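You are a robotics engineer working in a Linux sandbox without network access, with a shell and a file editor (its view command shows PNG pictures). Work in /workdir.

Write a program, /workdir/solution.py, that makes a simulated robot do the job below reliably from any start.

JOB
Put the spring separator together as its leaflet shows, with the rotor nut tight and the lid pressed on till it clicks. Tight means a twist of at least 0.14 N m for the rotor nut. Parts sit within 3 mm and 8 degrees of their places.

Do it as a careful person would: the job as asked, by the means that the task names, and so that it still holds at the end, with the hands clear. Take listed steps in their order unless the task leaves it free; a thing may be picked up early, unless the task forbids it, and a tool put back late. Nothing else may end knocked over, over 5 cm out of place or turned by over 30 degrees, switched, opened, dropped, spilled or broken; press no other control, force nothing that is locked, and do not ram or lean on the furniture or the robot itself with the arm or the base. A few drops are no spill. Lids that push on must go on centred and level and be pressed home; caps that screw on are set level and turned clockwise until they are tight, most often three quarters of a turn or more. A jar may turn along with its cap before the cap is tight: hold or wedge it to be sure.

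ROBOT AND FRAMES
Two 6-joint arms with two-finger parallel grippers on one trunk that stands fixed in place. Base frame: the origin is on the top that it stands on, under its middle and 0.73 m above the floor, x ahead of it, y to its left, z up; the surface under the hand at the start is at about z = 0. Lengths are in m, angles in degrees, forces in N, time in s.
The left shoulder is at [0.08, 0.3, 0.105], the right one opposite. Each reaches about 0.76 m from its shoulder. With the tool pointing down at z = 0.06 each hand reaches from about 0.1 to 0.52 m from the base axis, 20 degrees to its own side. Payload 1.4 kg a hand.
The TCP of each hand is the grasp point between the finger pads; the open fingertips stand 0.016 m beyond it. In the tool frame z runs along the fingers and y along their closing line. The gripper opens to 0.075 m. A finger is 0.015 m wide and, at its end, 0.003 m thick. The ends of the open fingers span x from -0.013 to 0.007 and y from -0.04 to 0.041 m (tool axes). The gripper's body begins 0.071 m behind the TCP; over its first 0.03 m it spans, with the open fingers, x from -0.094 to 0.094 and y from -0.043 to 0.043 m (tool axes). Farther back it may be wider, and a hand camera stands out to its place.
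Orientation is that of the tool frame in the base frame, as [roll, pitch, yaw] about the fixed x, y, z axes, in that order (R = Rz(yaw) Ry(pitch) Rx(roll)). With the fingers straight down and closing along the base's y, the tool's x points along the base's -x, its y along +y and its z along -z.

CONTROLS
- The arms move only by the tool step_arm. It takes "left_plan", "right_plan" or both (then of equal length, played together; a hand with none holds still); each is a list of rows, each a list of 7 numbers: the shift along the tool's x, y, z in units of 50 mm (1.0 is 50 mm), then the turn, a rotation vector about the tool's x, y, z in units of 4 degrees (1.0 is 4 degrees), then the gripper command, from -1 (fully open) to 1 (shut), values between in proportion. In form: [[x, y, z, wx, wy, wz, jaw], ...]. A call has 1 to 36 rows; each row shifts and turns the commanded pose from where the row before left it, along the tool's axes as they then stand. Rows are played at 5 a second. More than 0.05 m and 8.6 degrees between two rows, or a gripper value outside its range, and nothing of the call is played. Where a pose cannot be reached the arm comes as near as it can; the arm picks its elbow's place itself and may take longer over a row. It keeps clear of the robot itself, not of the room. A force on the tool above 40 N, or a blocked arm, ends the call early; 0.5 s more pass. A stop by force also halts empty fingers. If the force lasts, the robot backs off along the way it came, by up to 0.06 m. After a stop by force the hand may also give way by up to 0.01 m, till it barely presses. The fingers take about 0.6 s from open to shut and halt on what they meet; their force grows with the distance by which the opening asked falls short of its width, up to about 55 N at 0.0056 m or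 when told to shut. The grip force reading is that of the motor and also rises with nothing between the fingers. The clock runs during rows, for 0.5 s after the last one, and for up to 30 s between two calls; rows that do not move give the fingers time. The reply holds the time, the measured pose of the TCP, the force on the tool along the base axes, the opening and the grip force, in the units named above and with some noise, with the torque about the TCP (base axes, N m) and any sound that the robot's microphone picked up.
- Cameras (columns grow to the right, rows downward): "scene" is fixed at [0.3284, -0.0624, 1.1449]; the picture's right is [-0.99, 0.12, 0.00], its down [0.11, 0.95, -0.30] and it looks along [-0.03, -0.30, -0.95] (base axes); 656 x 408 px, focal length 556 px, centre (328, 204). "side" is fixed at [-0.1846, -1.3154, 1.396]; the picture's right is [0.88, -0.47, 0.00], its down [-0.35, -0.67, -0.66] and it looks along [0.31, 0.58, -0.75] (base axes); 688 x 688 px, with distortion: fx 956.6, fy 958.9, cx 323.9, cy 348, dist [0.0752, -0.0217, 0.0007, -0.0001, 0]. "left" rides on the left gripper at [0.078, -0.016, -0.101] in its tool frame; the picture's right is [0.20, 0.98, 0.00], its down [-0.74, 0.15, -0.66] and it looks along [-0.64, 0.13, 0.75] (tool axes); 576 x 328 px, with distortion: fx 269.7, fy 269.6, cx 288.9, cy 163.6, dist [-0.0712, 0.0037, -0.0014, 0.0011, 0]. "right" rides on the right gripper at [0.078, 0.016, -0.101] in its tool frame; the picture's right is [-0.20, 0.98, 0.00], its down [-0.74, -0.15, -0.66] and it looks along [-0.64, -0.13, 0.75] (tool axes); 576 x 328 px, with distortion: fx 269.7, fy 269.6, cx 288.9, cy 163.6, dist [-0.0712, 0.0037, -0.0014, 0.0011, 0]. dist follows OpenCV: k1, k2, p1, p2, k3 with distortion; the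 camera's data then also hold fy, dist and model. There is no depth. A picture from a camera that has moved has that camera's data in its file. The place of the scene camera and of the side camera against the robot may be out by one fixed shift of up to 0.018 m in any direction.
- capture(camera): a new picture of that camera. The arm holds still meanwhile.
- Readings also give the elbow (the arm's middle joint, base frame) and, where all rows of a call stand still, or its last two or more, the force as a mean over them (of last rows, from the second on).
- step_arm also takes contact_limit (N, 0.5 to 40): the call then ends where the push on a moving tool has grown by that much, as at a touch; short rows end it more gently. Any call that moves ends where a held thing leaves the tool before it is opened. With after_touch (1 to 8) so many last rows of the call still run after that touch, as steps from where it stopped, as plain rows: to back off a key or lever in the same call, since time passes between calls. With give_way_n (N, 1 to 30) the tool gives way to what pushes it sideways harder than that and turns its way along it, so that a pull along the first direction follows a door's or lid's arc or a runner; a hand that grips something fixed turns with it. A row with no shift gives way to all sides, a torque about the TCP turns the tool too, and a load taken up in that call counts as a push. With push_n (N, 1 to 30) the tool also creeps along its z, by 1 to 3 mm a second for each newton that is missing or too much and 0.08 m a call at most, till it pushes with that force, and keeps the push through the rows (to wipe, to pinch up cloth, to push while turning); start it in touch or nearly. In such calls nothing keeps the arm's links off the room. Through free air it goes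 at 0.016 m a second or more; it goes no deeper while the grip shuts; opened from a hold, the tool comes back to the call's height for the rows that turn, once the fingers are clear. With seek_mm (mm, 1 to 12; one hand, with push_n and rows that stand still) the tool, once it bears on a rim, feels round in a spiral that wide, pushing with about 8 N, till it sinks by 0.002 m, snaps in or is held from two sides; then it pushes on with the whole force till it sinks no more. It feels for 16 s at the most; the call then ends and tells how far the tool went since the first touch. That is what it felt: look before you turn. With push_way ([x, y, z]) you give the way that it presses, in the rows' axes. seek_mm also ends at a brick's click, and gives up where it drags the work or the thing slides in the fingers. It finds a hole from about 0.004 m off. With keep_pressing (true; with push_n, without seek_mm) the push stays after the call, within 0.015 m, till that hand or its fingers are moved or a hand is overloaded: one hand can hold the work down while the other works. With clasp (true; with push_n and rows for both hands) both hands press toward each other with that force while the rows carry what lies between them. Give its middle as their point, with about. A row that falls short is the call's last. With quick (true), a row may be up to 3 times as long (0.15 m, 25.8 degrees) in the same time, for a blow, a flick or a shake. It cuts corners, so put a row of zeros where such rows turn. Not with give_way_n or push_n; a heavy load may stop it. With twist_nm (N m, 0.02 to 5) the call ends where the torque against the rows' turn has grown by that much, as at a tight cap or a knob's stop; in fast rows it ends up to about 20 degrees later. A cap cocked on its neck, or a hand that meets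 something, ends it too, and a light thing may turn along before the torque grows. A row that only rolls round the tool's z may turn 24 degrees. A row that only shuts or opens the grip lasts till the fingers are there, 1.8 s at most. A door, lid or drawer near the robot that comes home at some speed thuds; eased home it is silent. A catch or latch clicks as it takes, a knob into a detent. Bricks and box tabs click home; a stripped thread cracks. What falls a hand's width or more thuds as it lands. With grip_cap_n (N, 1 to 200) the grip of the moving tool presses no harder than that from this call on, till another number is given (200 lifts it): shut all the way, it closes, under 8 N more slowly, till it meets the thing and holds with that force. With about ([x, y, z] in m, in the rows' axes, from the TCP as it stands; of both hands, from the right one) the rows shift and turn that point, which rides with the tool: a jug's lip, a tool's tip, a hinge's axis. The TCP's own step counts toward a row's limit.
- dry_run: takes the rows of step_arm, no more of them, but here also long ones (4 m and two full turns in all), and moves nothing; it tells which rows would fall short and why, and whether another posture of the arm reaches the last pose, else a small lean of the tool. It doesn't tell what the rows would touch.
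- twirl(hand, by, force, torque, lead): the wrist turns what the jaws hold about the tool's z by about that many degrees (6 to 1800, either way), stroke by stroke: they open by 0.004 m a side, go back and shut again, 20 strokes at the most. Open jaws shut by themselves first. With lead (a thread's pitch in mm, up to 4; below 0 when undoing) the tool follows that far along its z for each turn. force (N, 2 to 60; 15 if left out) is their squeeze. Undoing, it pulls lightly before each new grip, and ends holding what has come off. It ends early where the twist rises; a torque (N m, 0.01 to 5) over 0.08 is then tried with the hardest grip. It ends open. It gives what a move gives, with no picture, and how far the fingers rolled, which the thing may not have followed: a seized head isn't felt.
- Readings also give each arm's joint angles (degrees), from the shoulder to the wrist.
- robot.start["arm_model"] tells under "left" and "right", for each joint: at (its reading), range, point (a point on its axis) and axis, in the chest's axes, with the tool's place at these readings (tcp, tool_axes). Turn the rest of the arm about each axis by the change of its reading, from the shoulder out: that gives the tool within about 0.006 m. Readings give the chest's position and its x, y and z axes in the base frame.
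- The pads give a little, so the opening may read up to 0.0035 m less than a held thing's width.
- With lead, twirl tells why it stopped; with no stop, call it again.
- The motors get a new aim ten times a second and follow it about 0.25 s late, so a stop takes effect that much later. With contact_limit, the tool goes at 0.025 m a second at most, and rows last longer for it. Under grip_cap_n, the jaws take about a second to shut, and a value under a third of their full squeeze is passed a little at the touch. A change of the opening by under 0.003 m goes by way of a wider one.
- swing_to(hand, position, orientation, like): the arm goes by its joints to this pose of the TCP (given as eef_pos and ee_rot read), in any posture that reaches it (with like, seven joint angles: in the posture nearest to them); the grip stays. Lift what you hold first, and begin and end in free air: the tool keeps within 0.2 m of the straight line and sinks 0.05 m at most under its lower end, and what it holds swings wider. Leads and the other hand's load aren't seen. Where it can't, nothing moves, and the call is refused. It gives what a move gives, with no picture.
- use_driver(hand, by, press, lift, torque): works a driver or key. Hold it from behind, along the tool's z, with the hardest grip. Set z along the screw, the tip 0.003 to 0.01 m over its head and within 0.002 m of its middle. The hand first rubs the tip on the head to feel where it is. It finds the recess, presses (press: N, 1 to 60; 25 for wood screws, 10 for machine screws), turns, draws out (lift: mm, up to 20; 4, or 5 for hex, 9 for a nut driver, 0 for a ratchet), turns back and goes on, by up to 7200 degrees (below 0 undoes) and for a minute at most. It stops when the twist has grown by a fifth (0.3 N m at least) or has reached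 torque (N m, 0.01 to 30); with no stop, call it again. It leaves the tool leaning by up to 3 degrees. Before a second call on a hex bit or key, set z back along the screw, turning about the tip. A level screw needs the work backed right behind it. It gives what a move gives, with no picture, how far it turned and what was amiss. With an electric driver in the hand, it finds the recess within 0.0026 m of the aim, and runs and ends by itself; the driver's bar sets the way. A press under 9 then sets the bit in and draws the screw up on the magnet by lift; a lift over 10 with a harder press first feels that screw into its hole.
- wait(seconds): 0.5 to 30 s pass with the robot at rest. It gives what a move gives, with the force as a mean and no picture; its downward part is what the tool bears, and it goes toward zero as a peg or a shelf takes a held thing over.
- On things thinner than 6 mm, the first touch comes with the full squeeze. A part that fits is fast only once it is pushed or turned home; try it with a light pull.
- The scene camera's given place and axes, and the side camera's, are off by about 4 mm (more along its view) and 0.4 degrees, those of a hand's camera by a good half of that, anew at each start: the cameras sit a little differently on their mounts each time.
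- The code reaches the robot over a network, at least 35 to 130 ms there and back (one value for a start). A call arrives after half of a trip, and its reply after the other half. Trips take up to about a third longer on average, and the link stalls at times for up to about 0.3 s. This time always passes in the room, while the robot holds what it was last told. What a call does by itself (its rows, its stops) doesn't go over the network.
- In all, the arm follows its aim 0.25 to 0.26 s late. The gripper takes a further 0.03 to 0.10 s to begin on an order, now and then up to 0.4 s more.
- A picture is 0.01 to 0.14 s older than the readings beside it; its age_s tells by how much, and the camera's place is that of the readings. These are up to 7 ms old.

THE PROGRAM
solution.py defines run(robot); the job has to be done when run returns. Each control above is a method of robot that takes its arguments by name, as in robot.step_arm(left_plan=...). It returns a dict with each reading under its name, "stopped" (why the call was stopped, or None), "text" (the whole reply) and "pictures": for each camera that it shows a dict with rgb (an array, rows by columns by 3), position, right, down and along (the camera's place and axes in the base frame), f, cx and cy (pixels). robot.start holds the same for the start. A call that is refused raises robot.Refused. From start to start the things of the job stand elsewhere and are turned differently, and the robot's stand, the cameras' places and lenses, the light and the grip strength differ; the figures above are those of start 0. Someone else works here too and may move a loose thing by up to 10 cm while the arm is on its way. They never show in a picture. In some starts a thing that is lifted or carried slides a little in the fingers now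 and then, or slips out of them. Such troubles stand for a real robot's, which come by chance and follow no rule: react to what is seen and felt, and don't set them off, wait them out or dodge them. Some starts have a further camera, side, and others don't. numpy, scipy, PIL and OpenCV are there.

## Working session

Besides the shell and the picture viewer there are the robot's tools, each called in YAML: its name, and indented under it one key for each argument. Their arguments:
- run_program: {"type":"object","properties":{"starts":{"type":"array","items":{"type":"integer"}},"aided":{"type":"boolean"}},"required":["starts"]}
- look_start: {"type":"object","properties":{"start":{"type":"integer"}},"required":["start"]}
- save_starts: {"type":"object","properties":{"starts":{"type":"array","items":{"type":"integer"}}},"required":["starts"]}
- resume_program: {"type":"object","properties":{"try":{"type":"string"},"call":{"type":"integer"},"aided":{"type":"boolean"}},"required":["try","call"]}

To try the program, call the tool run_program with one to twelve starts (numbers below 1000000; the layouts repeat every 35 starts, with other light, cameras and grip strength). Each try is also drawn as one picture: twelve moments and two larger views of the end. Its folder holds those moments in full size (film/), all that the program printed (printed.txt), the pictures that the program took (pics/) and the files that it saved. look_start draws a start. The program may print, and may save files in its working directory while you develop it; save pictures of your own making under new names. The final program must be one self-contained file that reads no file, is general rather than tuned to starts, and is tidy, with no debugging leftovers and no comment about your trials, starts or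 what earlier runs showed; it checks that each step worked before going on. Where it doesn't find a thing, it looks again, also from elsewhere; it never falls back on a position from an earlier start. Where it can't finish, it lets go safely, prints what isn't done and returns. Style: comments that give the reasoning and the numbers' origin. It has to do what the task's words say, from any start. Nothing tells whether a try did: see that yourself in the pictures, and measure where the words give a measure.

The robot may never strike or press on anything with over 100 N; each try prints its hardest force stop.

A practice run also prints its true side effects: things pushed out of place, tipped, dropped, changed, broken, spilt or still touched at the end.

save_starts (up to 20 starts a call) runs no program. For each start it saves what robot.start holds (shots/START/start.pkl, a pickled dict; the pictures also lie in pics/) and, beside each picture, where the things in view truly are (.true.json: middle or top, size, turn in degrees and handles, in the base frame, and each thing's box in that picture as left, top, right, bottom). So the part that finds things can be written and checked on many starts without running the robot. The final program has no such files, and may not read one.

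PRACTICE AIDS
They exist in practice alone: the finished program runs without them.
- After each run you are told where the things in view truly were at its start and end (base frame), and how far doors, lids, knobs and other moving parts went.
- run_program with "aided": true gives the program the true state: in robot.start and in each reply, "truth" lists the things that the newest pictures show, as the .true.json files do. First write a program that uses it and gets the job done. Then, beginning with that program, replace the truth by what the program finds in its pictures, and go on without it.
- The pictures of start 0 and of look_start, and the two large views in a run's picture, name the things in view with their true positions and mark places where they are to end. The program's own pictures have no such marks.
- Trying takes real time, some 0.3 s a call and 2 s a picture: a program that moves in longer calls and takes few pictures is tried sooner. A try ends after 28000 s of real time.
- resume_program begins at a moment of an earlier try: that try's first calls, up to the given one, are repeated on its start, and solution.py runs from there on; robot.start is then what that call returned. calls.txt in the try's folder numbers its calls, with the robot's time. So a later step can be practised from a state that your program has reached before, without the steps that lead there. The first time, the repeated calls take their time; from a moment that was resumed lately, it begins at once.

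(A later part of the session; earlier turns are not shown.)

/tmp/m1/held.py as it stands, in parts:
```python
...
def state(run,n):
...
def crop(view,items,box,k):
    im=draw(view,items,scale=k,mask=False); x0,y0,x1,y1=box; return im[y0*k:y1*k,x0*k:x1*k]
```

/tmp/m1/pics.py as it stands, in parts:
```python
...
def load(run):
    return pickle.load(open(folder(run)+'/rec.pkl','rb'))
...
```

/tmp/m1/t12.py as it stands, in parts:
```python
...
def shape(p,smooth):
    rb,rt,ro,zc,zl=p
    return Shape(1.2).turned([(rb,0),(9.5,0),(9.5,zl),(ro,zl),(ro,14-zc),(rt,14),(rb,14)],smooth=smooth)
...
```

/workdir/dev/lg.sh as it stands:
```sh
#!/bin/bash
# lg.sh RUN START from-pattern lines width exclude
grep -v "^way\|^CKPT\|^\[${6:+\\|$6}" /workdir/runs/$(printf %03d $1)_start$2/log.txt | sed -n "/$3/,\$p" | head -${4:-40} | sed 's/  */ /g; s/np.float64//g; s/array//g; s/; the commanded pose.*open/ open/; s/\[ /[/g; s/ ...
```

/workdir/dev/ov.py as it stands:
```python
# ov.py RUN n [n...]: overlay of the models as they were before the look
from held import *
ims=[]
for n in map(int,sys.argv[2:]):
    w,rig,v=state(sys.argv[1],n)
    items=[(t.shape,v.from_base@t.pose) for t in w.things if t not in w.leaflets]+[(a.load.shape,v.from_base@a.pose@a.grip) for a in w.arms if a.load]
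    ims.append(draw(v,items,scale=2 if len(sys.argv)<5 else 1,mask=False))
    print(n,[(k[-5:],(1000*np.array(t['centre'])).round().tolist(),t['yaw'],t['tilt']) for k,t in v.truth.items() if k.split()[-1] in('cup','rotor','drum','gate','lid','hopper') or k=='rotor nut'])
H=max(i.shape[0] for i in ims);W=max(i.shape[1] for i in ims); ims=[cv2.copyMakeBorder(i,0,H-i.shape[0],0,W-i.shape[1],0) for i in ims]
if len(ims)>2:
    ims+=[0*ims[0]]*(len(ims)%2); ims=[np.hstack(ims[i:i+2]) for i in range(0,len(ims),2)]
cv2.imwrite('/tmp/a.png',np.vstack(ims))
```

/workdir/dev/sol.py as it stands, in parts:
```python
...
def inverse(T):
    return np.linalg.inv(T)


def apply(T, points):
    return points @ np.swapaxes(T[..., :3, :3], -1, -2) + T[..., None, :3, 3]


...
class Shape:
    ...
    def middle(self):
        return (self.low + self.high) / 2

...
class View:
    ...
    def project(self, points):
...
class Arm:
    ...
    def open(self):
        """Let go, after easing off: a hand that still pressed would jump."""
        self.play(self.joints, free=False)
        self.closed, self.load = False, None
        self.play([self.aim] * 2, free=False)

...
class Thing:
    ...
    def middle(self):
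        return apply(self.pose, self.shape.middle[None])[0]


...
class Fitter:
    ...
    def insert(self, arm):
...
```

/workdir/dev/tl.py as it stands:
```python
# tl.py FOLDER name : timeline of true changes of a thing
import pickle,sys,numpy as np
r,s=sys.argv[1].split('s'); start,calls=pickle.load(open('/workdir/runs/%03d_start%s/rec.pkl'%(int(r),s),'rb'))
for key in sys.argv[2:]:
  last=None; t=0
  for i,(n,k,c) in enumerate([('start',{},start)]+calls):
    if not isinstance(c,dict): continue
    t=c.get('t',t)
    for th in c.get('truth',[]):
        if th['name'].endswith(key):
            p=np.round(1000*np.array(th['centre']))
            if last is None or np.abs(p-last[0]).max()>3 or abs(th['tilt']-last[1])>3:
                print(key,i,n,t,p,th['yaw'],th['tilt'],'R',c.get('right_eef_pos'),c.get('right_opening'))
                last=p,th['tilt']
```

```bash
cd /workdir && grep -n "hopper\|oppe" runs/024_start42/log.txt | head -30 | cut -c1-150; grep -n -B4 "track hopper" runs/024_start42/log.txt | grep "\[" | head; cat dev/held.py
```

```text
9:search scene hopper [0.47 0.15] [ 148. -542.    0.]
13:look side h cup 0.66 drum 0.69  gate 0.58 lid 0.74 opper 0.63
108:    track hopper share 1.00 merit 0.02 chi 72.5
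141:search right hopper [] None
266:search right hopper [] None
307:search scene hopper [0.22 0.14] [ 187. -600.    0.]
311:search side hopper [] None
317:search right hopper [] None
324:search right hopper [] None
360:search right hopper [] None
434:search right hopper [0.17] [ 165. -522.   -0.]
441:search right hopper [] None
473:search scene hopper [0.13] [297.  21.  -0.]
476:search side hopper [0.08] [ 135. -559.    0.]
481:search right hopper [] None
482:search seat hopper merit 0.04 share 1.00
487:search scene hopper [0.12] [296.  21.  -0.]
490:search side hopper [0.11] [ 135. -561.    0.]
494:search right hopper [] None
495:search seat hopper merit 0.06 share 0.95
501:search scene hopper [0.17 0.12] [ 138. -527.   -0.]
504:search side hopper [0.13] [ 128. -563.   -0.]
508:search right hopper [] None
512:search right hopper [0.13] [ 130. -537.   -0.]
516:search right hopper [] None
520:search right hopper [] None
525:search left hopper [] None
530:search right hopper [] None
534:search right hopper [] None
538:search right hopper [] None
104-[56]
106-shut [-1.03  0.37  0.32  0.31  0.07  0.24] 18.700000000000003 [-0.95  0.64 -0.18 -0.07 -0.01  0.35]
107-[61]
from util import *
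from pics import load,image,folder
import sol,glob; sol.VERBOSE=False
class R: pass
def state(run,n):
    s,c=load(run); R.start=s; w=World(R); S=pickle.load(open(folder(run)+'/states.pkl','rb'))[n]
    everything=[w.base,w.rest]+w.leaflets+w.parts
    for r,e in zip(w.arms+w.cameras,S['errors']): r.errors=e
    for t,p in zip(everything,S['poses']):
        if p: t.spot=Spot(p[0],SEATED if p[1] else STANDING); t.seated=p[1]
    for a,(q,o,l,g) in zip(w.arms,S['arms']): a.joints,a.opening,a.load,a.grip=q,o,l and everything[l],g; a.aim=a.chain.forward(q)
    name,p=list(c[n-1][2]['pictures'].items())[0]; p=dict(p); p['rgb']=cv2.imdecode(p['rgb'],1)
    rig=[r for r in w.arms+w.cameras if r.name==name][0]
    v=w.view(rig,p); v.truth={t['name']:t for t in c[n-1][2].get('truth',[])}
    return w,rig,v
def crop(view,items,box,k):
    im=draw(view,items,scale=k,mask=False); x0,y0,x1,y1=box; return im[y0*k:y1*k,x0*k:x1*k]
```

```bash
cd /workdir/dev && export OMP_NUM_THREADS=1 OPENBLAS_NUM_THREADS=1 && python3 ov.py 24s42 61
```

```text
61 [('h cup', [348.0, -481.0, 34.0], 50.0, 0), ('rotor', [156.0, -198.0, 39.0], 9.0, 0), (' drum', [381.0, -176.0, 31.0], 85.0, 0), (' gate', [291.0, -255.0, 6.0], 55.0, 90), ('opper', [138.0, -543.0, 23.0], -27.0, 0), ('r nut', [466.0, -112.0, 7.0], -68.0, 0), ('m lid', [351.0, -597.0, 14.0], 68.0, 0)]
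```

View /tmp/a.png

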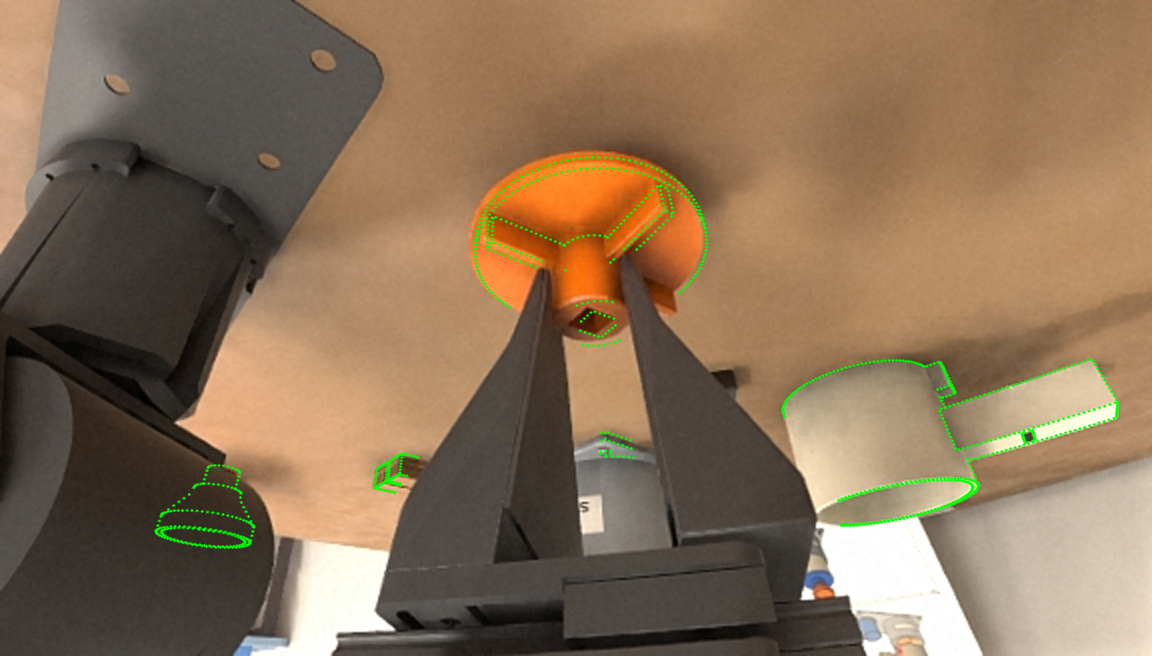

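```bash
cd /workdir && python3 dev/tl.py 24s42 gate drum | cut -c1-120; tail -n 400 runs/024_start42/log.txt | grep -v "^way\|^CKPT\|^look\|search . *hopper\|search .* hopper" | tail -n 75 | sed 's/  */ /g' | cut -c1-140
```

```text
gate 0 start 0.0 [ 291. -255.    6.] 55.0 90 R [0.3996, -0.297, 0.1277] 0.0749
gate 315 step_arm 492.7 [ 290. -256.   32.] 33.0 89 R [0.3038, -0.2496, 0.0584] 0.0209
gate 317 step_arm 499.4 [ 347. -450.  154.] -89.0 1 R [0.3517, -0.4353, 0.1669] 0.0209
gate 319 step_arm 500.6 [ 347. -450.  147.] -89.0 0 R [0.3521, -0.4351, 0.161] 0.0209
gate 322 step_arm 502.6 [ 348. -450.  138.] -89.0 1 R [0.3528, -0.4352, 0.1522] 0.0209
gate 328 step_arm 509.9 [ 347. -451.  134.] -89.0 1 R [0.3524, -0.4353, 0.1482] 0.0209
gate 332 step_arm 512.4 [ 346. -451.  142.] -90.0 1 R [0.3518, -0.4349, 0.1559] 0.0209
gate 338 step_arm 519.9 [ 348. -450.  136.] -89.0 0 R [0.3534, -0.4341, 0.1499] 0.0209
gate 344 step_arm 523.3 [ 347. -450.  132.] -89.0 1 R [0.3513, -0.435, 0.1459] 0.0209
gate 347 step_arm 525.4 [ 348. -450.  124.] -89.0 1 R [0.3527, -0.4352, 0.1372] 0.0209
gate 350 step_arm 528.3 [ 347. -451.  118.] -90.0 3 R [0.3525, -0.435, 0.1342] 0.0367
gate 772 step_arm 1256.0 [ 346. -451.  146.] -90.0 3 R [0.3479, -0.4391, 0.1598] 0.0209
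gate 779 step_arm 1260.9 [ 348. -453.  141.] -90.0 8 R [0.3514, -0.4385, 0.1535] 0.0209
gate 781 step_arm 1265.9 [ 348. -451.  137.] -90.0 9 R [0.3516, -0.4377, 0.1495] 0.0209
gate 783 step_arm 1267.5 [ 347. -451.  144.] -89.0 9 R [0.3502, -0.4373, 0.156] 0.0209
gate 787 step_arm 1269.8 [ 348. -450.  143.] -89.0 4 R [0.3509, -0.4375, 0.1565] 0.0209
gate 790 step_arm 1275.7 [ 348. -450.  137.] -89.0 4 R [0.3506, -0.438, 0.1501] 0.0209
gate 792 step_arm 1277.1 [ 346. -448.  145.] -90.0 3 R [0.3492, -0.4349, 0.1594] 0.0209
gate 796 step_arm 1279.5 [ 349. -452.  141.] -89.0 2 R [0.3515, -0.4404, 0.1548] 0.0209
gate 799 step_arm 1285.4 [ 348. -452.  137.] -89.0 1 R [0.3504, -0.4395, 0.151] 0.0209
gate 801 step_arm 1286.9 [ 347. -453.  146.] -89.0 8 R [0.3506, -0.4387, 0.1585] 0.0209
gate 805 step_arm 1289.3 [ 350. -452.  143.] -89.0 2 R [0.3524, -0.4395, 0.1558] 0.0209
gate 808 step_arm 1291.8 [ 348. -453.  138.] -89.0 1 R [0.3505, -0.4401, 0.1516] 0.0209
gate 812 step_arm 1298.3 [ 348. -452.  145.] -89.0 1 R [0.3512, -0.4395, 0.1586] 0.0209
gate 816 step_arm 1300.6 [ 346. -453.  141.] -88.0 1 R [0.3486, -0.44, 0.1543] 0.0209
gate 822 step_arm 1309.0 [ 346. -454.  137.] -89.0 1 R [0.3492, -0.4411, 0.1504] 0.0209
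gate 824 step_arm 1310.5 [ 346. -453.  142.] -88.0 1 R [0.3489, -0.4405, 0.1554] 0.0209
gate 826 step_arm 1311.6 [ 347. -453.  149.] -88.0 1 R [0.3491, -0.4404, 0.1623] 0.0209
drum 0 start 0.0 [ 381. -176.   31.] 85.0 0 R [0.3996, -0.297, 0.1277] 0.0749
drum 254 step_arm 390.2 [ 377. -177.   52.] 85.0 2 R [0.3797, -0.1578, 0.0608] 0.0234
drum 256 step_arm 397.0 [ 346. -413.  155.] -90.0 2 R [0.3476, -0.4308, 0.1662] 0.0234
drum 259 step_arm 400.6 [ 348. -414.  113.] -90.0 2 R [0.3504, -0.4321, 0.1247] 0.0234
drum 261 step_arm 402.2 [ 347. -414.  109.] -90.0 2 R [0.3495, -0.4313, 0.1201] 0.0234
drum 263 step_arm 404.0 [ 348. -413.  103.] -90.0 2 R [0.35, -0.4318, 0.1147] 0.0234
drum 271 step_arm 423.5 [ 347. -413.  154.] -90.0 1 R [0.3496, -0.4306, 0.1647] 0.0234
drum 272 step_arm 428.5 [ 207. -587.   60.] 0.0 1 R [0.2441, -0.5703, 0.0733] 0.0234
drum 274 step_arm 431.2 [ 208. -589.   35.] 0.0 1 R [0.2458, -0.572, 0.0478] 0.0234
drum 278 step_arm 435.1 [ 208. -590.   31.] 0.0 1 R [0.2457, -0.5726, 0.046] 0.0396
drum 291 step_arm 455.0 [ 206. -587.   54.] 0.0 2 R [0.244, -0.5703, 0.0652] 0.0234
drum 293 step_arm 460.7 [ 346. -414.  155.] -90.0 5 R [0.3488, -0.4314, 0.1671] 0.0234
drum 296 step_arm 464.4 [ 347. -414.  113.] -90.0 5 R [0.3497, -0.4324, 0.1247] 0.0234
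drum 298 step_arm 466.2 [ 348. -415.  115.] -91.0 0 R [0.3497, -0.4341, 0.1254] 0.0234
drum 301 step_arm 468.7 [ 348. -415.  111.] -91.0 0 R [0.3499, -0.4329, 0.121] 0.0234
drum 303 step_arm 470.5 [ 348. -415.  104.] -90.0 1 R [0.3499, -0.4333, 0.1145] 0.0234
 load chute gate merit 0.57 share 0.56 chi 2.8 off anchor [ 0.4 -0.42 0.24 0.07 -0.92 0.47] open 20.9
[775]
 load chute gate merit 0.55 share 0.55 chi 2.6 off anchor [ 0.41 -0.38 0.24 0.22 -0.63 0.45] open 20.9
 hover 30.0 [-0.23 -0.43 30.41 -0.08 0.62 0.02] F [-2.2 -0.3 -2.1] M [ 0. -0.03 0.03] lag [-0.1 0.02 -0.12 0.1 -0.19 -0.09] open 20.9
 hover 25.5 [-0.53 0.9 25.88 -0.15 -0.14 0.02] F [ 0.8 -0.6 2.9] M [0.02 0.06 0. ] lag [ 0.07 0.1 -0.13 0.11 0.06 0.07] open 20.9
[778]
 load chute gate merit 0.47 share 0.36 chi 26.2 off anchor [ 0.86 -0.4 0.9 -0.08 5.2 0.73] open 20.9
 load chute gate merit 0.47 share 0.36 chi 3.6 off anchor [ 0.86 -0.46 1.55 0.23 7.6 1.28] open 20.9
 hover 22.0 [ 0.26 0.45 20.59 -0.31 0.38 -0.14] F [ 2.7 -0.5 -0.1] M [0.05 0.04 0.02] lag [-0.07 0.15 -0.12 0.07 -0.1 -0.01] open 20.9
 hover 20.5 [ 0.34 -0.28 19.82 0.12 -0.25 -0.13] F [5.4 1. 3. ] M [ 0.03 0.07 -0.02] lag [ 0.02 -0.03 0.11 -0.07 0.08 0.07] open 20.9
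[782]
 load chute gate merit 0.63 share 0.11 chi 1.2 off anchor [-0.28 -0.01 -0.24 -0.03 0.64 0.07] open 20.9
 slot 1.0 [ 0.76 0.47 18.02 -0.07 0.13 -0.29] F [1.2 0.9 1.7] M [-0.03 0. -0.02] lag [-0.1 0.1 -0.2 0.09 0.22 -0.11] open 20.9
 drum [ 0. 0.01 -0.01 -0. -0. -0. ]
[784]
search seat drum None
 hover 25.5 [-0.01 -0.51 26.05 0.02 0.17 0.1 ] F [-1.9 -0.1 -1.1] M [ 0.06 -0.01 0. ] lag [-0.03 -0.06 0.01 -0.01 -0.06 -0.08] open 20.9
[786]
 load chute gate merit 0.46 share 0.20 chi 21.5 off anchor [ 0.04 -0.1 -0.26 -0.06 -4.54 0.64] open 20.9
 hover 22.0 [ 0.58 0.5 23.53 -0.01 -0.3 0.32] F [3. 0.3 0.5] M [-0.07 0.04 -0.01] lag [ 0.02 -0.03 -0.04 -0.03 0.08 -0.12] open 20.9
 hover 20.5 [-0.91 0.46 21.26 0.09 -0.34 0.09] F [3. 0.3 2.7] M [0.04 0.04 0.04] lag [ 0.11 -0.01 0. 0.03 0.11 0.09] open 20.9
 hover 20.0 [ 0.11 -0.04 20.6 -0.12 -0.01 0.18] F [-2.1 0. -1.5] M [-0.03 0. 0.05] lag [-0. 0. -0.04 0.02 -0. -0.08] open 20.9
[791]
 load chute gate merit 0.49 share 0.11 chi 40.2 off anchor [-0.12 -0.01 -0.04 0.06 -7.28 -0.02] open 20.9
 load chute gate merit 0.49 share 0.11 chi 5.7 off anchor [ 0.2 0.01 -0.15 -0.03 -11.47 0.23] open 20.9
 slot 1.0 [ 5.87 -0.1 17.59 -0.33 -6.67 -0.11] F [ 1.1 1.4 -0.3] M [-0.01 0.02 -0.01] lag [-0.3 0.18 -0.23 0.07 -0.01 -0.17] open 20.9
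 drum [ 0. 0. -0. -0. -0. -0.]
[793]
search seat drum merit 0.41 share 0.05
 hover 25.5 [ 0.19 -1.26 25.89 -0.22 -0.24 -0.31] F [-2. 0.8 -0.8] M [ 0. 0. -0.02] lag [ 0.03 0.02 -0.04 0.14 0.11 0.13] open 20.9
[795]
 load chute gate merit 0.54 share 0.51 chi 4.6 off anchor [-0.42 -0.18 -0.44 0.38 1.57 -0.48] open 20.9
 hover 22.0 [ 2.07 1.45 21.74 0.07 0.68 0.13] F [6.3 0.7 3.2] M [0.07 0.02 0. ] lag [-0.22 0.1 -0.15 -0.08 -0.25 -0.27] open 20.9
 hover 20.5 [-0.44 0.94 20.84 0.02 -0.16 0.22] F [ 1.6 -0.9 0.1] M [0.05 0. 0.01] lag [ 0.06 0.01 -0.02 -0.02 0.04 -0.02] open 20.9
 hover 20.0 [-0.39 -0.07 19.05 -0.14 -0.07 0.11] F [4.5 0.3 2. ] M [0.01 0.04 0.01] lag [ 0.04 0.01 0.06 -0.03 0.03 -0. ] open 20.9
[800]
 load chute gate merit 0.44 share 0.24 chi 42.1 off anchor [ 0.28 -0.17 0.42 -0.15 7.64 0.29] open 20.9
 load chute gate merit 0.44 share 0.24 chi 6.0 off anchor [ 0.92 -0.1 0.39 0.05 11.62 0.43] open 20.9
 slot 1.0 [-2.98 0.49 16.57 0.69 9.99 -0.75] F [ 0.6 -0.1 1.4] M [-0.01 -0.02 -0.03] lag [-0.29 0.06 -0.11 -0.12 0.06 -0.34] open 20.9
 drum [ 0. -0. 0. -0. 0. -0.]
[802]
search seat drum None
 hover 25.5 [ 0.19 -0.99 24.97 0.1 0.2 -0.24] F [ 0.3 -1.1 0. ] M [ 0.11 -0.03 0. ] lag [-0.05 -0.04 0.06 0. -0.06 0.05] open 20.9
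[804]
 load chute gate merit 0.46 share 0.25 chi 29.3 off anchor [-0.57 -0.13 -0.6 0.21 -5.15 -0.19] open 20.9
 load chute gate merit 0.46 share 0.25 chi 5.0 off anchor [ 0.74 0.07 -3.38 0.28 -7.64 -0.2 ] open 20.9
 hover 22.0 [-0.82 1.11 23.71 0.24 -0.51 0.05] F [-2.9 0.4 -0.5] M [-0.06 -0.01 -0.02] lag [ 0.14 -0.02 -0.04 0.04 0.16 0.12] open 20.9
 hover 20.5 [ 1.43 0.44 20.94 0.2 -0.36 0.06] F [1.2 1.8 1.3] M [-0.01 0.02 -0.04] lag [-0.02 -0.05 0.07 -0.15 0.09 -0.07] open 20.9
 hover 20.0 [ 0.25 0.48 20.7 0.17 -0.07 0.19] F [ 3.1 -0.1 2. ] M [-0.01 0.02 0.02] lag [-0. -0.05 0.02 -0.08 -0. -0.08] open 20.9
 hover 20.0 [-0.53 -1.25 19.06 -0.61 0.19 -0.33] F [-3.4 0.8 -2. ] M [ 0.01 -0.02 -0.02] lag [ 0.01 0.16 -0.15 0.28 0. 0.15] open 20.9
 hover 20.0 [-0.2 0.17 18.89 -0.24 0.19 0.09] F [ 1.8 -0.3 0.5] M [-0.01 0.05 0.01] lag [-0.01 0.07 -0.03 0.01 -0.05 -0.04] open 20.9
[811]
 load chute gate merit 0.39 share 0.19 chi 1.1 off anchor [-0.06 0.03 -0.14 -0.04 -0.59 0.23] open 20.9
 slot 1.0 [ 2.05 -0.51 18.64 0.31 -0.92 -0.35] F [ 1.4 -0.8 0. ] M [-0.02 0.04 -0.02] lag [-0.19 -0.01 -0.11 -0.04 0.15 -0.23] open 20.9
 drum [-0. -0. 0.01 0. 0. 0. ]
[813]
search seat drum None
 hover 25.5 [ 0.1 1.46 24.13 0.02 0.26 0.04] F [3.2 2.1 0.1] M [-0.02 -0.06 -0.06] lag [-0.04 0.09 -0.03 -0.07 -0.09 -0.04] open 20.9
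[815]
 load chute gate merit 0.45 share 0.35 chi 1.2 off anchor [-0.22 0.05 -0.11 0.08 -1.01 0.06] open 20.9
 hover 22.0 [-0.27 -0.4 22.19 -0.17 -0.16 0.1 ] F [2.4 0.7 1.3] M [-0.04 0. 0.04] lag [ 0.04 0. -0. 0.04 0.06 0. ] open 20.9
 hover 20.5 [-0.93 -0.1 20.53 -0.01 -0.14 0.13] F [6. 1.2 2.8] M [-0.08 0.09 0.01] lag [ 0.07 -0.03 0.05 0. 0.05 0.03] open 20.9
 hover 20.0 [ 0.98 -0.55 19.56 -0.02 -0.16 0.02] F [ 3.8 -0.2 3.4] M [-0.05 0.01 -0.01] lag [-0.03 -0.04 0.09 -0.09 0.04 -0.06] open 20.9
 hover 20.0 [ 0.44 -0.95 19.18 -0.1 0.4 0.18] F [-0.6 0.4 -1.9] M [-0.06 -0.03 0. ] lag [-0.1 -0.05 0.07 -0.08 -0.14 -0.17] open 20.9
 hover 20.0 [-0.69 -0.25 19.72 0.25 0.29 -0.18] F [-5.3 -1.3 -2.9] M [-0.06 -0.06 -0.04] lag [-0.03 -0.05 0.05 -0.01 -0.09 0.06] open 20.9
 hover 20.0 [ 0.19 0.28 21.14 0.36 -0.01 -0.04] F [6.9 0.3 2.5] M [ 0.1 -0.03 -0.04] lag [-0.02 -0.08 0.01 -0.04 -0.02 -0. ] open 20.9
[823]
 load chute gate NOT SEEN [np.float64(0.33), np.float64(0.36), np.float64(0.21)]
 slot 1.0 [ 2.68 -0.14 18.66 -0.48 -0.39 -0.12] F [ 1. -0.2 -0.2] M [-0.03 0.01 -0.01] lag [-0.22 0.19 -0.31 0.09 0.21 -0.28] open 20.9
 drum [-0. 0. 0.01 -0. 0. 0. ]
[825]
search seat drum None
 hover 30.0 [ 0.18 0.25 30.3 0.12 -0.04 0.06] F [-1.2 -0.6 -1. ] M [-0.05 -0.01 0. ] lag [-0.01 -0.03 0.02 -0.05 -0. -0.03] open 20.9
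SETBACK the gate does not go in
SETBACK there is no place to put the chute gate down
```

```bash
cd /workdir && grep -n "verify\|search seat chute\|track chute" runs/024_start42/log.txt | tail -22 | sed 's/  */ /g' | cut -c1-140; echo ---53; dev/lg.sh 24 53 "search" 50 150 "twist\|load\|hover\|press\|track base\|gate rest"; python3 dev/tl.py 24s53 gate | cut -c1-120
```

```text
36: track chute gate share 1.00 merit 0.19 chi 53.8
435:verify chute gate True [ 0.07 -0.34 0.24 -0.27 2.64 -1.07]
485: track chute gate share 0.26 None
564: track chute gate share 0.26 None
633: track chute gate share 0.16 None
645: track chute gate share 0.32 None
714:verify chute gate True [-0.29 0.14 -0.61 1.04 3.9 -0.17]
719:verify chute gate True [-0.3 0.11 -0.61 1.03 3.82 -0.2 ]
734: track chute gate share 0.26 None
813: track chute gate share 0.26 None
893: track chute gate share 0.26 None
962:verify chute gate True [-0.36 0.1 -0.58 1.23 3.82 -0.02]
967:verify chute gate True [-0.35 0.1 -0.6 1.22 3.78 -0.04]
982: track chute gate share 0.26 None
1062: track chute gate share 0.26 None
1141: track chute gate share 0.26 None
1210:verify chute gate True [-0.45 0.03 -0.56 1.26 3.83 0.06]
1216:verify chute gate True [-0.44 0.03 -0.58 1.25 3.8 0.05]
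1231: track chute gate share 0.26 None
1301:verify chute gate True [-0.45 0.05 -0.58 1.28 3.82 0.06]
1307:verify chute gate True [-0.44 0.01 -0.55 1.28 3.83 0.06]
1312:verify chute gate True [-0.44 0.03 -0.57 1.28 3.83 0.05]
---53
search scene leaflet [0.65 0.56 0.55 0.45 0.24 0.22] [541. -316. 0.]
search scene leaflet [0.56 0.4] [529. 278. 0.]
search scene base [0.27 0.23 0.14] [349. -284. -0.]
search scene drum [0.6] [374. -178. -0.]
search scene lid [0.72] [185. -468. -0.]
search scene catch cup [] None
search scene rotor [0.47 0.33] [192. -196. 0.]
search scene hopper [0.57 0.15] [431. -458. 0.]
search scene chute gate [0.28 0.28 0.24] [369. 74. 6.]
search scene rotor nut [0.22] [532. -117. 0.]
look side rotor 0.54 drum 0.49 lid 0.67 opper 0.63
search side base [0.5 0.13] [351. -283. 0.]
search side catch cup [0.67 0.17 0.11] [450. -293. 0.]
search side chute gate [0.29 0.24 0.18] [383. -378. 6.]
search side rotor nut [0.1] [305. 364. -0.]
look scene base 0.53 h cup 0.49 rotor 0.48 drum 0.65 opper 0.56
search scene chute gate [0.35 0.25 0.23 0.21] [381. -386. 6.]
search scene rotor nut [0.64 0.34 0.3 0.16] [220. -296. 0.]
look side base 0.48 rest 0.48 h cup 0.71 rotor 0.44 drum 0.54 lid 0.68 opper 0.63
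search side chute gate [0.25 0.22 0.2 0.17 0.13] [382. -381. 6.]
look right base 0.39 h cup 0.57 rotor 0.46 r nut 0.39 drum 0.43
 track rotor share 0.20 merit 0.34 chi 2.6
look right base 0.56 rest 0.44 h cup 0.73 r nut 0.40 drum 0.64
look right base 0.42 rest 0.43 h cup 0.57 r nut 0.37 drum 0.48
look right base 0.44 rest 0.52 h cup 0.64 r nut 0.61 lid 0.57 opper 0.52
 track rotor share 0.43 merit 0.31 chi 67.6
 track rotor nut share 1.00 merit 0.42 chi 73.5
look right h cup 0.40 r nut 0.42 opper 0.54
 track catch cup share 0.22 merit 0.30 chi 29.0
 track rotor nut share 1.00 merit 0.14 chi 84.7
look right rest 0.41 lid 0.49 opper 0.40
look right base 0.46 rest 0.55 h cup 0.54 lid 0.48 opper 0.39
ERRAND right catch cup seat w 55 gap 71 down 1.00 t 47.1
look right base 0.50 h cup 0.63 lid 0.49 opper 0.54
search right chute gate [0.23 0.19 0.16 0.13 0.12] [395. -264. 6.]
search right rotor nut [0.16 0.09] [318. -397. 0.]
shut [-0.21 0.21 0.29 -0.14 -0.16 -0.01] 53.400000000000006 [-0.2 0.22 0.18 -0.14 -0.26 -0.]
look right base 0.50 lid 0.54 opper 0.58
look right base 0.43 rest 0.41 opper 0.62
look right base 0.43 rest 0.41 opper 0.61
 down [-0.74 0.33 11.41 1.02 0.36 0.05] F [-0.7 -1.4 7.8] M [-0.04 0.07 -0.02] lag [-0.04 -1.51 -0.38 0.83 -0.23 -0.09] open 53.4
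 rubbed [-4.14 2.93 11.32 1.45 0.77 -0.33] F [2.4 -1. 8.2] M [-0.05 0.07 -0.04] lag [0.3 -1.43 -0.38 0.27 -0.57 0.63] open 53.4
look right base 0.47 rest 0.42 opper 0.59
 down [-1.32 1.03 10.42 0.43 0.64 0.07] F [0.6 -0.7 17.] M [-0.14 0.11 -0.07] lag [-0.2 -0.69 -1.05 1.23 -0.58 -0.28] open 53.4
 rubbed [-3.71 4.5 10.92 0.85 0.94 -0.32] F [1.6 -0.6 12.8] M [-0.09 0.03 -0.04] lag [-0.01 -0.47 -1.37 0.87 -0.82 0.3] open 53.4
look right base 0.46 rest 0.40 opper 0.59
 down [-2.39 2.92 10.41 1.07 0.64 0.06] F [1.2 2.1 16.1] M [0.04 -0.24 -0.01] lag [0.01 -0.95 -0.74 0.55 -0.51 -0.04] open 53.4
 rubbed [2.57 -0.26 10.43 0.51 -0.1 -0.58] F [1.7 0.7 16.1] M [-0.01 -0.21 -0.05] lag [-0.34 -1.17 -0.63 1.3 0.16 0.23] open 53.4
 track hopper share 1.00 merit 0.57 chi 40.0
look right rest 0.39 opper 0.57
gate 0 start 0.0 [ 359. -380.   13.] -12.0 93 R [0.3985, -0.2975, 0.1257] 0.075
gate 195 step_arm 312.1 [ 357. -376.   12.] -3.0 93 R [0.3546, -0.3733, 0.0698] 0.053
gate 302 step_arm 464.6 [ 353. -376.   12.] 0.0 91 R [0.3547, -0.3754, 0.0669] 0.0526
gate 984 step_arm 1475.6 [ 349. -376.   12.] -12.0 90 R [0.3531, -0.3786, 0.0685] 0.0534
gate 1039 step_arm 1561.2 [ 351. -372.   12.] 14.0 90 R [0.3564, -0.3749, 0.0661] 0.0526
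```

```bash
cd /workdir && echo ---64; dev/lg.sh 24 64 "released drum" 75 150 "twist\|load\|hover\|press\|track base\|gate rest\|look\|  drum"; python3 dev/tl.py 24s64 gate | cut -c1-120 | head -40
```

```text
---64
released drum [-0.58 1.14 0.83 0.59 0.35 -0.03]
errand chute gate 109
ERRAND right chute gate [376.02 -49.25 5.8] w 21.6 gap 37.6 down 0.87 t 428.7
REPLY None {'right hand out of reach, approached as far as the arm can': "row 1 (row 1: the arm would meet the robot's body; short by 0.003 m and 0.0 
REPLY None {'right hand out of reach, approached as far as the arm can': "row 1 (row 1: the arm would meet the robot's body; short by 0.005 m and 0.0 
REPLY None {'right hand out of reach, approached as far as the arm can': "row 1 (row 1: the arm would meet the robot's body; short by 0.005 m and 0.0 
REPLY None {'right hand out of reach, approached as far as the arm can': "row 1 (row 1: the arm would meet the robot's body; short by 0.005 m and 0.0 
REPLY None {'right hand out of reach, approached as far as the arm can': "row 1 (row 1: the arm would meet the robot's body; short by 0.005 m and 0.0 
REPLY None {'right hand out of reach, approached as far as the arm can': "row 1 (row 1: the arm would meet the robot's body; short by 0.005 m and 0.0 
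REPLY None {'right hand out of reach, approached as far as the arm can': "row 1 (row 1: the arm would meet the robot's body; short by 0.006 m and 0.0 
REPLY None {'right hand out of reach, approached as far as the arm can': "row 1 (row 1: the arm would meet the robot's body; short by 0.006 m and 0.0 
REPLY None {'right hand out of reach, approached as far as the arm can': "row 1 (row 1: the arm would meet the robot's body; short by 0.006 m and 0.0 
REPLY None {'right hand out of reach, approached as far as the arm can': "row 1 (row 1: the arm would meet the robot's body; short by 0.006 m and 0.0 
REPLY None {'right hand out of reach, approached as far as the arm can': "row 1 (row 1: the arm would meet the robot's body; short by 0.006 m and 0.0 
REPLY None {'right hand out of reach, approached as far as the arm can': "row 1 (row 1: the arm would meet the robot's body; short by 0.005 m and 0.0 
SETBACK the hand does not get to the chute gate
errand chute gate 127
ERRAND right chute gate [376.02 -49.25 5.8] w 21.6 gap 37.6 down 0.85 t 458.6
shut [0.32 -0.11 1. 0.08 -0.28 0.2] 21.3 [0.05 -0.21 1.05 0.18 -0.27 0.19]
errand chute gate 34
ERRAND right chute gate seat w 21.6 gap 37.6 down 0.71 t 488.8
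 track drum share 0.17 merit 0.26 chi 4.3
shut [1.01 -0.04 -0.32 -0.04 0.16 0.24] 20.8 [0.52 -0.13 -0.77 0.12 0.16 0.11]
 slot 1.0 [-0.61 1.15 19.26 0.34 0.75 -0.3] F [2.6 -2.7 1.7] M [-0.02 0.07 0.05] lag [-0.21 0.22 -0.22 0.23 -0.11 -0.2] open 20.8
 slot 2.5 [2.99 1.03 19.11 0.2 -4.52 -0.23] F [-0.3 0.3 0.3] M [0.03 -0.04 0.] lag [-0.17 0.21 -0.36 0.28 -0.02 -0.13] open 20.8
 slot 4.0 [-1.83 -0.81 11.78 0.6 4.77 0.03] F [-5.2 4.2 -1.6] M [-0.03 0.05 -0.05] lag [-0.1 0.29 -0.15 0.05 0.34 -0.11] open 20.8
seated chute gate [0.42 0.03 1.35 -0.02 -0.01 -0.]
released chute gate [-1.84 -0.31 -0.12 -0.41 -3.37 -0.47]
ERRAND right lid seat w 32 gap 48 down 0.92 t 529.4
shut [0.28 0.28 -0.05 0. 0.15 0.12] 30.900000000000002 [0.51 0.24 -0.04 -0.07 0.24 -0.07]
 track chute gate share 0.66 merit 0.30 chi 24.6
 track chute gate share 0.65 merit 0.34 chi 5.9
 down [0.41 0.05 2.28 -0.07 0.23 0.] F [1.1 0.4 -0.1] M [-0.01 -0.01 0.] lag [0.03 0.32 -0.27 0.18 0.04 0.01] open 30.9
REPLY None {'heard': 'snap'} open 30.900000000000002
seated lid [0.36 -0.37 -1.77 -0.01 -0.39 0.34]
 track chute gate share 0.66 merit 0.30 chi 26.8
released lid [-0.5 0.64 0.06 0.09 0.07 -105.02]
ERRAND right hopper seat w 56 gap 72 down 0.92 t 558.6
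shut [-0.27 0.42 -0.39 0.21 -0.14 -0.12] 54.6 [-0.09 0.13 -1.02 0.04 0.05 -0.03]
 track chute gate share 0.68 merit 0.28 chi 20.2
 track chute gate share 0.68 merit 0.26 chi 15.3
 down [0.38 -0.19 11.14 0.09 -0.36 0.04] F [1.5 0.6 1.1] M [0.01 -0.01 0.03] lag [-0.09 -0.27 0.09 -0.19 -0.09 -0.09] open 54.3
seated hopper [0.3 -0.65 -1.13 -0.08 -0.25 -0.04]
 track chute gate share 0.70 merit 0.30 chi 6.9
released hopper [-0.15 -0.44 -0.31 0.09 -0.08 -105.]
verify chute gate True [0.87 -0.17 -1.29 0.37 -7.84 0.59]
verify chute gate True [0.92 -0.19 -1.32 0.37 -8.06 0.74]
verify chute gate True [1.34 -0.24 -1.28 0.42 -8.72 1.26]
SETBACK the chute gate is not in its seat
ERRAND right chute gate seat w 21.6 gap 37.6 down 0.91 t 600.1
shut [0.44 0.3 -0.84 -0.16 0.04 -0.11] 21.1 [0.22 -0.19 -0.59 -0.05 0.16 0.08]
 track rotor nut share 0.19 merit 0.25 chi 4.3
 slot 1.0 [-0.4 0.34 20.3 0.34 0.66 -0.27] F [-2.1 0.9 0.9] M [-0.03 0. -0.04] lag [-0.23 0.06 -0.14 0.18 -0.11 -0.2] open 21.1
search seat drum merit 0.23 share 0.30
 slot 1.0 [-0.63 -0.54 16.66 -0.42 0.51 -0.52] F [-3.6 1.2 -1.9] M [0.04 -0.05 -0.04] lag [-0.22 0.1 0.05 0.05 -0.07 -0.03] open 21.1
search seat drum merit 0.27 share 0.43
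 slot 1.0 [-0. -0.14 20.37 0.12 0.84 -0.47] F [-1.9 0.7 1.1] M [-0.04 -0.06 0.] lag [-0.27 0.03 -0.08 0.19 -0.12 -0.13] open 21.1
 slot 2.5 [-0.3 0.01 20.16 0.05 0.78 -0.6] F [-1.2 -0.8 2.7] M [-0.01 -0.05 0.] lag [-0.25 0.01 -0.14 0.24 -0.15 -0.11] open 21.1
search seat drum merit 0.24 share 0.24
 slot 1.0 [-1.27 0.11 20.44 0.47 0.96 -0.59] F [-2.8 1.2 0.] M [-0.04 0.03 -0.08] lag [-0.26 -0.06 0.02 0.04 -0.22 -0.05] open 21.1
search seat drum merit 0.23 share 0.33
 slot 1.0 [-0.28 0.46 20.31 0.46 0.75 -0.3] F [-1.3 -0.5 1.7] M [-0.06 0.01 -0.01] lag [-0.24 -0. -0.01 0.04 -0.21 -0.15] open 21.1
search seat drum merit 0.22 share 0.30
SETBACK the gate does not go in
 track chute gate share 1.00 merit 0.07 chi 6.3
search scene chute gate [0.72 0.21 0.2] [450. -40. 6.]
errand chute gate 33
ERRAND right chute gate seat w 21.6 gap 37.6 down 0.68 t 691.1
errand chute gate 34
ERRAND right chute gate seat w 21.6 gap 37.6 down 0.72 t 702.0
shut [-0.03 -0.53 -0.27 -0.06 -0.16 0.04] 20.8 [0.26 -0.52 -0.54 -0.01 -0.06 -0.1]
 slot 1.0 [-0.05 -0.35 18.98 0.61 0.45 -0.71] F [-1.6 0.3 -0.2] M [0.04 -0.02 -0.05] lag [-0.17 0.04 -0.08 0.16 0. 0.06] open 20.8
 slot 2.5 [0.17 -0.21 18.67 0.58 0.51 -0.22] F [-2.2 -0.3 1.8] M [-0.1 0.03 0.] lag [-0.21 0.13 -0.23 0.33 -0.04 -0.18] open 20.8
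 slot 4.0 [0.02 -0.1 18.44 0.64 0.51 -0.16] F [0.3 -0.5 2.9] M [-0.04 0.03 0.04] lag [-0.19 0.03 -0.2 0.29 -0.04 -0.17] open 20.8
 slot 5.5 [0.18 0.09 18.1 0.5 0.49 -0.33] F [-1.3 -1.5 4.7] M [-0.08 0. 0.02] lag [-0.23 0.01 -0.23 0.31 -0.06 -0.2] open 20.8
gate 0 start 0.0 [ 136. -320.    6.] 81.0 90 R [0.1874, -0.628, 0.1207] 0.0749
gate 290 step_arm 474.0 [ 136. -321.   10.] 176.0 91 R [0.1481, -0.3116, 0.0325] 0.0213
gate 291 step_arm 475.8 [ 136. -322.   38.] 176.0 91 R [0.1479, -0.3131, 0.0609] 0.0213
gate 293 step_arm 481.8 [351. -50.  44.] -98.0 91 R [0.3442, -0.0464, 0.0635] 0.0211
gate 295 step_arm 483.8 [349. -50.  17.] -81.0 91 R [0.3414, -0.0457, 0.0359] 0.0211
gate 296 step_arm 484.9 [349. -50.  10.] -80.0 91 R [0.3416, -0.0457, 0.0299] 0.0211
gate 298 step_arm 486.9 [351. -55.   6.] 157.0 90 R [0.3413, -0.0462, 0.0299] 0.0369
gate 306 step_arm 504.5 [350. -57.  31.] -121.0 90 R [0.3363, -0.0497, 0.0453] 0.0208
gate 308 step_arm 509.8 [ 350. -253.  147.] 90.0 6 R [0.3497, -0.2588, 0.1686] 0.0208
gate 313 step_arm 513.6 [ 348. -253.  138.] 90.0 6 R [0.3485, -0.259, 0.1603] 0.0208
gate 319 step_arm 522.2 [ 348. -250.  129.] 91.0 1 R [0.349, -0.2582, 0.1504] 0.0208
gate 321 step_arm 523.7 [ 348. -253.  124.] 91.0 5 R [0.3492, -0.2583, 0.1463] 0.0208
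gate 323 step_arm 525.5 [ 349. -253.  118.] 91.0 6 R [0.3503, -0.2586, 0.1398] 0.0208
gate 325 step_arm 527.5 [ 348. -249.  117.] 91.0 14 R [0.3505, -0.2594, 0.1389] 0.0369
gate 388 step_arm 612.1 [ 348. -247.  147.] 91.0 14 R [0.3488, -0.2482, 0.1642] 0.0211
gate 390 step_arm 613.9 [ 348. -253.  150.] 90.0 7 R [0.3491, -0.2561, 0.1675] 0.0211
gate 392 step_arm 615.4 [ 348. -253.  146.] 90.0 6 R [0.3487, -0.257, 0.1633] 0.0211
gate 393 step_arm 616.2 [ 348. -253.  142.] 90.0 6 R [0.3492, -0.2558, 0.1595] 0.0211
gate 395 step_arm 617.8 [ 348. -253.  137.] 90.0 6 R [0.3496, -0.2549, 0.1544] 0.0211
gate 407 step_arm 633.9 [ 348. -250.  133.] 90.0 5 R [0.3489, -0.253, 0.1496] 0.0211
gate 409 step_arm 635.6 [ 349. -250.  140.] 90.0 5 R [0.35, -0.2542, 0.1575] 0.0211
gate 413 step_arm 638.3 [ 348. -254.  137.] 90.0 6 R [0.3494, -0.2577, 0.1542] 0.0211
gate 439 step_arm 668.5 [ 347. -254.  142.] 90.0 6 R [0.3482, -0.2564, 0.1587] 0.0211
gate 440 step_arm 676.2 [350. -48.  64.] 1.0 96 R [0.3356, -0.0514, 0.069] 0.0211
gate 442 step_arm 678.4 [352. -49.  40.] 1.0 96 R [0.3381, -0.0525, 0.0444] 0.0211
gate 443 step_arm 679.4 [352. -49.  32.] 1.0 96 R [0.3382, -0.0526, 0.0368] 0.0211
gate 445 step_arm 681.5 [424. -50.   6.] 180.0 90 R [0.3378, -0.0537, 0.0358] 0.0369
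gate 460 step_arm 717.3 [424. -49.  30.] -130.0 89 R [0.4053, -0.0524, 0.0404] 0.0208
gate 462 step_arm 724.3 [ 349. -253.  149.] 90.0 7 R [0.3481, -0.26, 0.1699] 0.0208
gate 464 step_arm 726.0 [ 346. -253.  145.] 90.0 5 R [0.3462, -0.2581, 0.1667] 0.0208
gate 469 step_arm 730.2 [ 347. -252.  141.] 90.0 5 R [0.3473, -0.2575, 0.1621] 0.0208
gate 471 step_arm 735.3 [ 348. -252.  137.] 89.0 4 R [0.3484, -0.257, 0.1582] 0.0208
gate 495 step_arm 759.0 [ 348. -250.  131.] 91.0 4 R [0.3493, -0.2565, 0.1526] 0.0208
gate 497 step_arm 761.1 [ 351. -252.  138.] 90.0 5 R [0.3518, -0.2589, 0.16] 0.0208
gate 499 step_arm 762.2 [ 347. -254.  140.] 90.0 6 R [0.347, -0.2605, 0.1612] 0.0208
gate 511 step_arm 775.8 [ 349. -252.  136.] 90.0 4 R [0.3497, -0.2577, 0.1576] 0.0208
gate 514 step_arm 786.0 [346. -54.  36.] -10.0 95 R [0.3285, -0.0575, 0.0446] 0.0208
gate 516 step_arm 787.3 [349. -50.  38.] -40.0 90 R [0.3308, -0.0537, 0.0488] 0.0208
gate 518 step_arm 789.2 [350. -49.  15.] 5.0 91 R [0.3334, -0.0526, 0.0255] 0.0208
gate 519 step_arm 790.2 [351. -49.   9.] 14.0 91 R [0.3331, -0.0523, 0.0185] 0.0208
```

```bash
cd /workdir && sed -n '/t 488.8/,/released chute/p' runs/024_start64/log.txt | grep -v "^way\|^look\|track" | sed 's/  */ /g; s/ F \[.*//' | cut -c1-150; python3 - <<'E'
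import pickle,numpy as np
s,c=pickle.load(open('/workdir/runs/024_start64/rec.pkl','rb'))
for i in (304,306,308,313,319,321,323,325,326):
    r=c[i-1][2]
    print(i,c[i-1][0],[(t['name'][-5:],t['centre'],t['yaw'],t['tilt']) for t in r.get('truth',[]) if t['name'][-4:] in('gate','drum')], r.get('right_ee_rot'))
print([t for t in r['truth'] if t['name'][-4:]=='gate'])
E
```

```text
ERRAND right chute gate seat w 21.6 gap 37.6 down 0.71 t 488.8
[302]
shut [ 1.01 -0.04 -0.32 -0.04 0.16 0.24] 20.8 [ 0.52 -0.13 -0.77 0.12 0.16 0.11]
[307]
 load chute gate merit 0.60 share 0.40 chi 23.0 off anchor [-0.32 -0.63 -0.11 -0.1 5.9 -0. ] open 20.8
[309]
 load chute gate merit 0.73 share 0.40 chi 24.0 off anchor [-0.32 -0.67 -0.23 -0.12 5.61 -0.01] open 20.8
 hover 30.0 [-0.65 0.67 30.5 3.25 0.64 0.03]
 hover 25.5 [-0.67 -0.65 27.71 2.63 0.66 0.12]
[312]
 load chute gate merit 0.73 share 0.39 chi 22.7 off anchor [-0.36 -0.67 -0.22 -0.06 5.47 -0.06] open 20.8
 hover 22.0 [ 0.99 -0.98 21.8 1.21 0.13 -0.56]
 hover 20.5 [ 0.29 -0.39 19.82 0.67 0.26 -0.13]
[316]
 load chute gate merit 0.75 share 0.32 chi 20.7 off anchor [-0.38 -0.37 -0.21 -0.08 5.27 0.01] open 20.8
 slot 1.0 [-0.61 1.15 19.26 0.34 0.75 -0.3 ]
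 drum [ 0.01 -0.1 -0.18 -0.02 -0.07 0.09]
[318]
 load chute gate merit 0.77 share 0.32 chi 7.0 off anchor [-0.39 -0.41 -0.59 -0.05 0.4 -0.05] open 20.8
 slot 2.5 [ 2.99 1.03 19.11 0.2 -4.52 -0.23]
 drum [ 0.06 -0.05 -0.15 0.03 0.05 0.1 ]
[320]
 load chute gate merit 0.74 share 0.32 chi 24.0 off anchor [-0.34 -0.68 -0.24 -0.19 5.6 0.17] open 20.8
 slot 4.0 [-1.83 -0.81 11.78 0.6 4.77 0.03]
 drum [ 0.2 0.02 -0.23 0.02 0.01 0.07]
 hover 10.5 [-0.26 -1.29 7.82 -0.26 0.58 0.35]
 hover 5.0 [ 0.83 0.28 6.22 -0.09 -0.01 0.06]
 hover 2.0 [ 0.42 0.03 1.35 -0.02 -0.01 -0. ]
seated chute gate [ 0.42 0.03 1.35 -0.02 -0.01 -0. ]
[327]
released chute gate [-1.84 -0.31 -0.12 -0.41 -3.37 -0.47]
304 step_arm [(' drum', [0.349, -0.214, 0.101], -90.0, 0), (' gate', [0.351, -0.055, 0.006], 157.0, 90)] [-179.1, 46.6, 152.4]
306 step_arm [(' drum', [0.349, -0.214, 0.101], -90.0, 0), (' gate', [0.35, -0.057, 0.031], -121.0, 90)] [-178.2, 46.6, 153.0]
308 step_arm [(' drum', [0.349, -0.214, 0.101], -90.0, 0), (' gate', [0.35, -0.253, 0.147], 90.0, 6)] [-178.6, -39.0, 88.6]
313 step_arm [(' drum', [0.349, -0.214, 0.101], -90.0, 0), (' gate', [0.348, -0.253, 0.138], 90.0, 6)] [-175.8, -38.3, 86.4]
319 step_arm [(' drum', [0.349, -0.214, 0.101], -90.0, 0), (' gate', [0.348, -0.25, 0.129], 91.0, 1)] [-174.7, -43.0, 86.5]
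321 step_arm [(' drum', [0.348, -0.216, 0.102], -89.0, 4), (' gate', [0.348, -0.253, 0.124], 91.0, 5)] [-173.9, -38.6, 86.5]
323 step_arm [(' drum', [0.349, -0.216, 0.102], -89.0, 3), (' gate', [0.349, -0.253, 0.118], 91.0, 6)] [-174.3, -38.0, 86.4]
325 step_arm [(' drum', [0.348, -0.213, 0.101], -90.0, 0), (' gate', [0.348, -0.249, 0.117], 91.0, 14)] [-174.3, -37.5, 86.4]
326 step_arm [(' drum', [0.348, -0.213, 0.101], -90.0, 0), (' gate', [0.348, -0.249, 0.117], 91.0, 14)] [179.5, -37.4, 90.3]
[{'name': 'chute gate', 'centre': [0.348, -0.249, 0.117], 'size': [0.012, 0.022, 0.037], 'yaw': 91.0, 'tilt': 14, 'foot_top_z': [0.098, 0.137]}]
```

```bash
cd /workdir/dev && export OMP_NUM_THREADS=1 OPENBLAS_NUM_THREADS=1 && cat util.py | head -50; cat > /tmp/g.py <<'E'
import sys; sys.path.insert(0,'/workdir/dev')
from held import *
ims=[]
for run,n in (('24s64',307),('24s64',309),('24s64',320),('24s42',778)):
    w,rig,v=state(run,n)
    items=[(rig.load.shape,inverse(rig.eye)@rig.grip)]
    c=v.project(apply(inverse(rig.eye)@rig.grip,rig.load.shape.middle[None]))[0].astype(int)
    box=(c[0]-45,c[1]-40,c[0]+45,c[1]+40)
    ims.append(np.hstack([crop(v,[],box,5),crop(v,items,box,5)]))
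cv2.imwrite('/tmp/a.png',np.vstack([np.hstack(ims[:2]),np.hstack(ims[2:])]))
E
python3 /tmp/g.py
```

```text
import sys,pickle,time; sys.path.insert(0,'/workdir/dev')
from sol import *
from mont import mont
from lay import things as true_things
np.set_printoptions(linewidth=200,suppress=True,precision=2)
class Fake:
    def __init__(s,i): s.start=pickle.load(open(f'/workdir/shots/{i}/start.pkl','rb'))
    def capture(s,camera): return s.start
NAMES={'catch cup':'catch cup','rotor':'orange rotor','rotor nut':'rotor nut','drum':'separator drum','chute gate':'chute gate','lid':'drum lid','hopper':'feed hopper','gate rest':'gate rest'}
def true_place(T,name):
    if name=='base':
        r=T['gate rest']['centre']; return shift([1000*r[0]+110,1000*r[1]+70,0])@turn(Z,-90)
    t=T[NAMES[name]]; c=1000*np.array(t['centre']); R=turn(Z,t['yaw'])
    if name=='chute gate': return shift(c)@R@turn(Y,t['tilt'])@shift([0,0,-18.5])
    return shift(c*[1,1,0])@R@shift([-32*(name=='drum'),0,0])
def true_leaflets(T):
    return [shift(1000*np.array(t['centre'])*[1,1,0])@turn(Z,t['yaw']+90)@shift([-96.5,0,0]) for k,t in T.items() if 'leaflet' in k]
def draw(view,items,scale=2,mask=True):
    im=view.rgb[...,::-1].astype(np.uint8).copy()
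    if mask: m=view.robot_depth<FAR; im[m]=im[m]//2+np.uint8([60,0,60])
    im=cv2.resize(im,None,fx=scale,fy=scale,interpolation=cv2.INTER_CUBIC)
    for k,(sh,P) in enumerate(items):
        _,uv,_,_=view.outline(sh,P,[o for j,o in enumerate(items) if j!=k])
        for u in uv: cv2.circle(im,tuple(np.round(((u+0.5)*scale-0.5)*16).astype(int)),12,(0,255,0),-1,cv2.LINE_AA,4)
    return im
```

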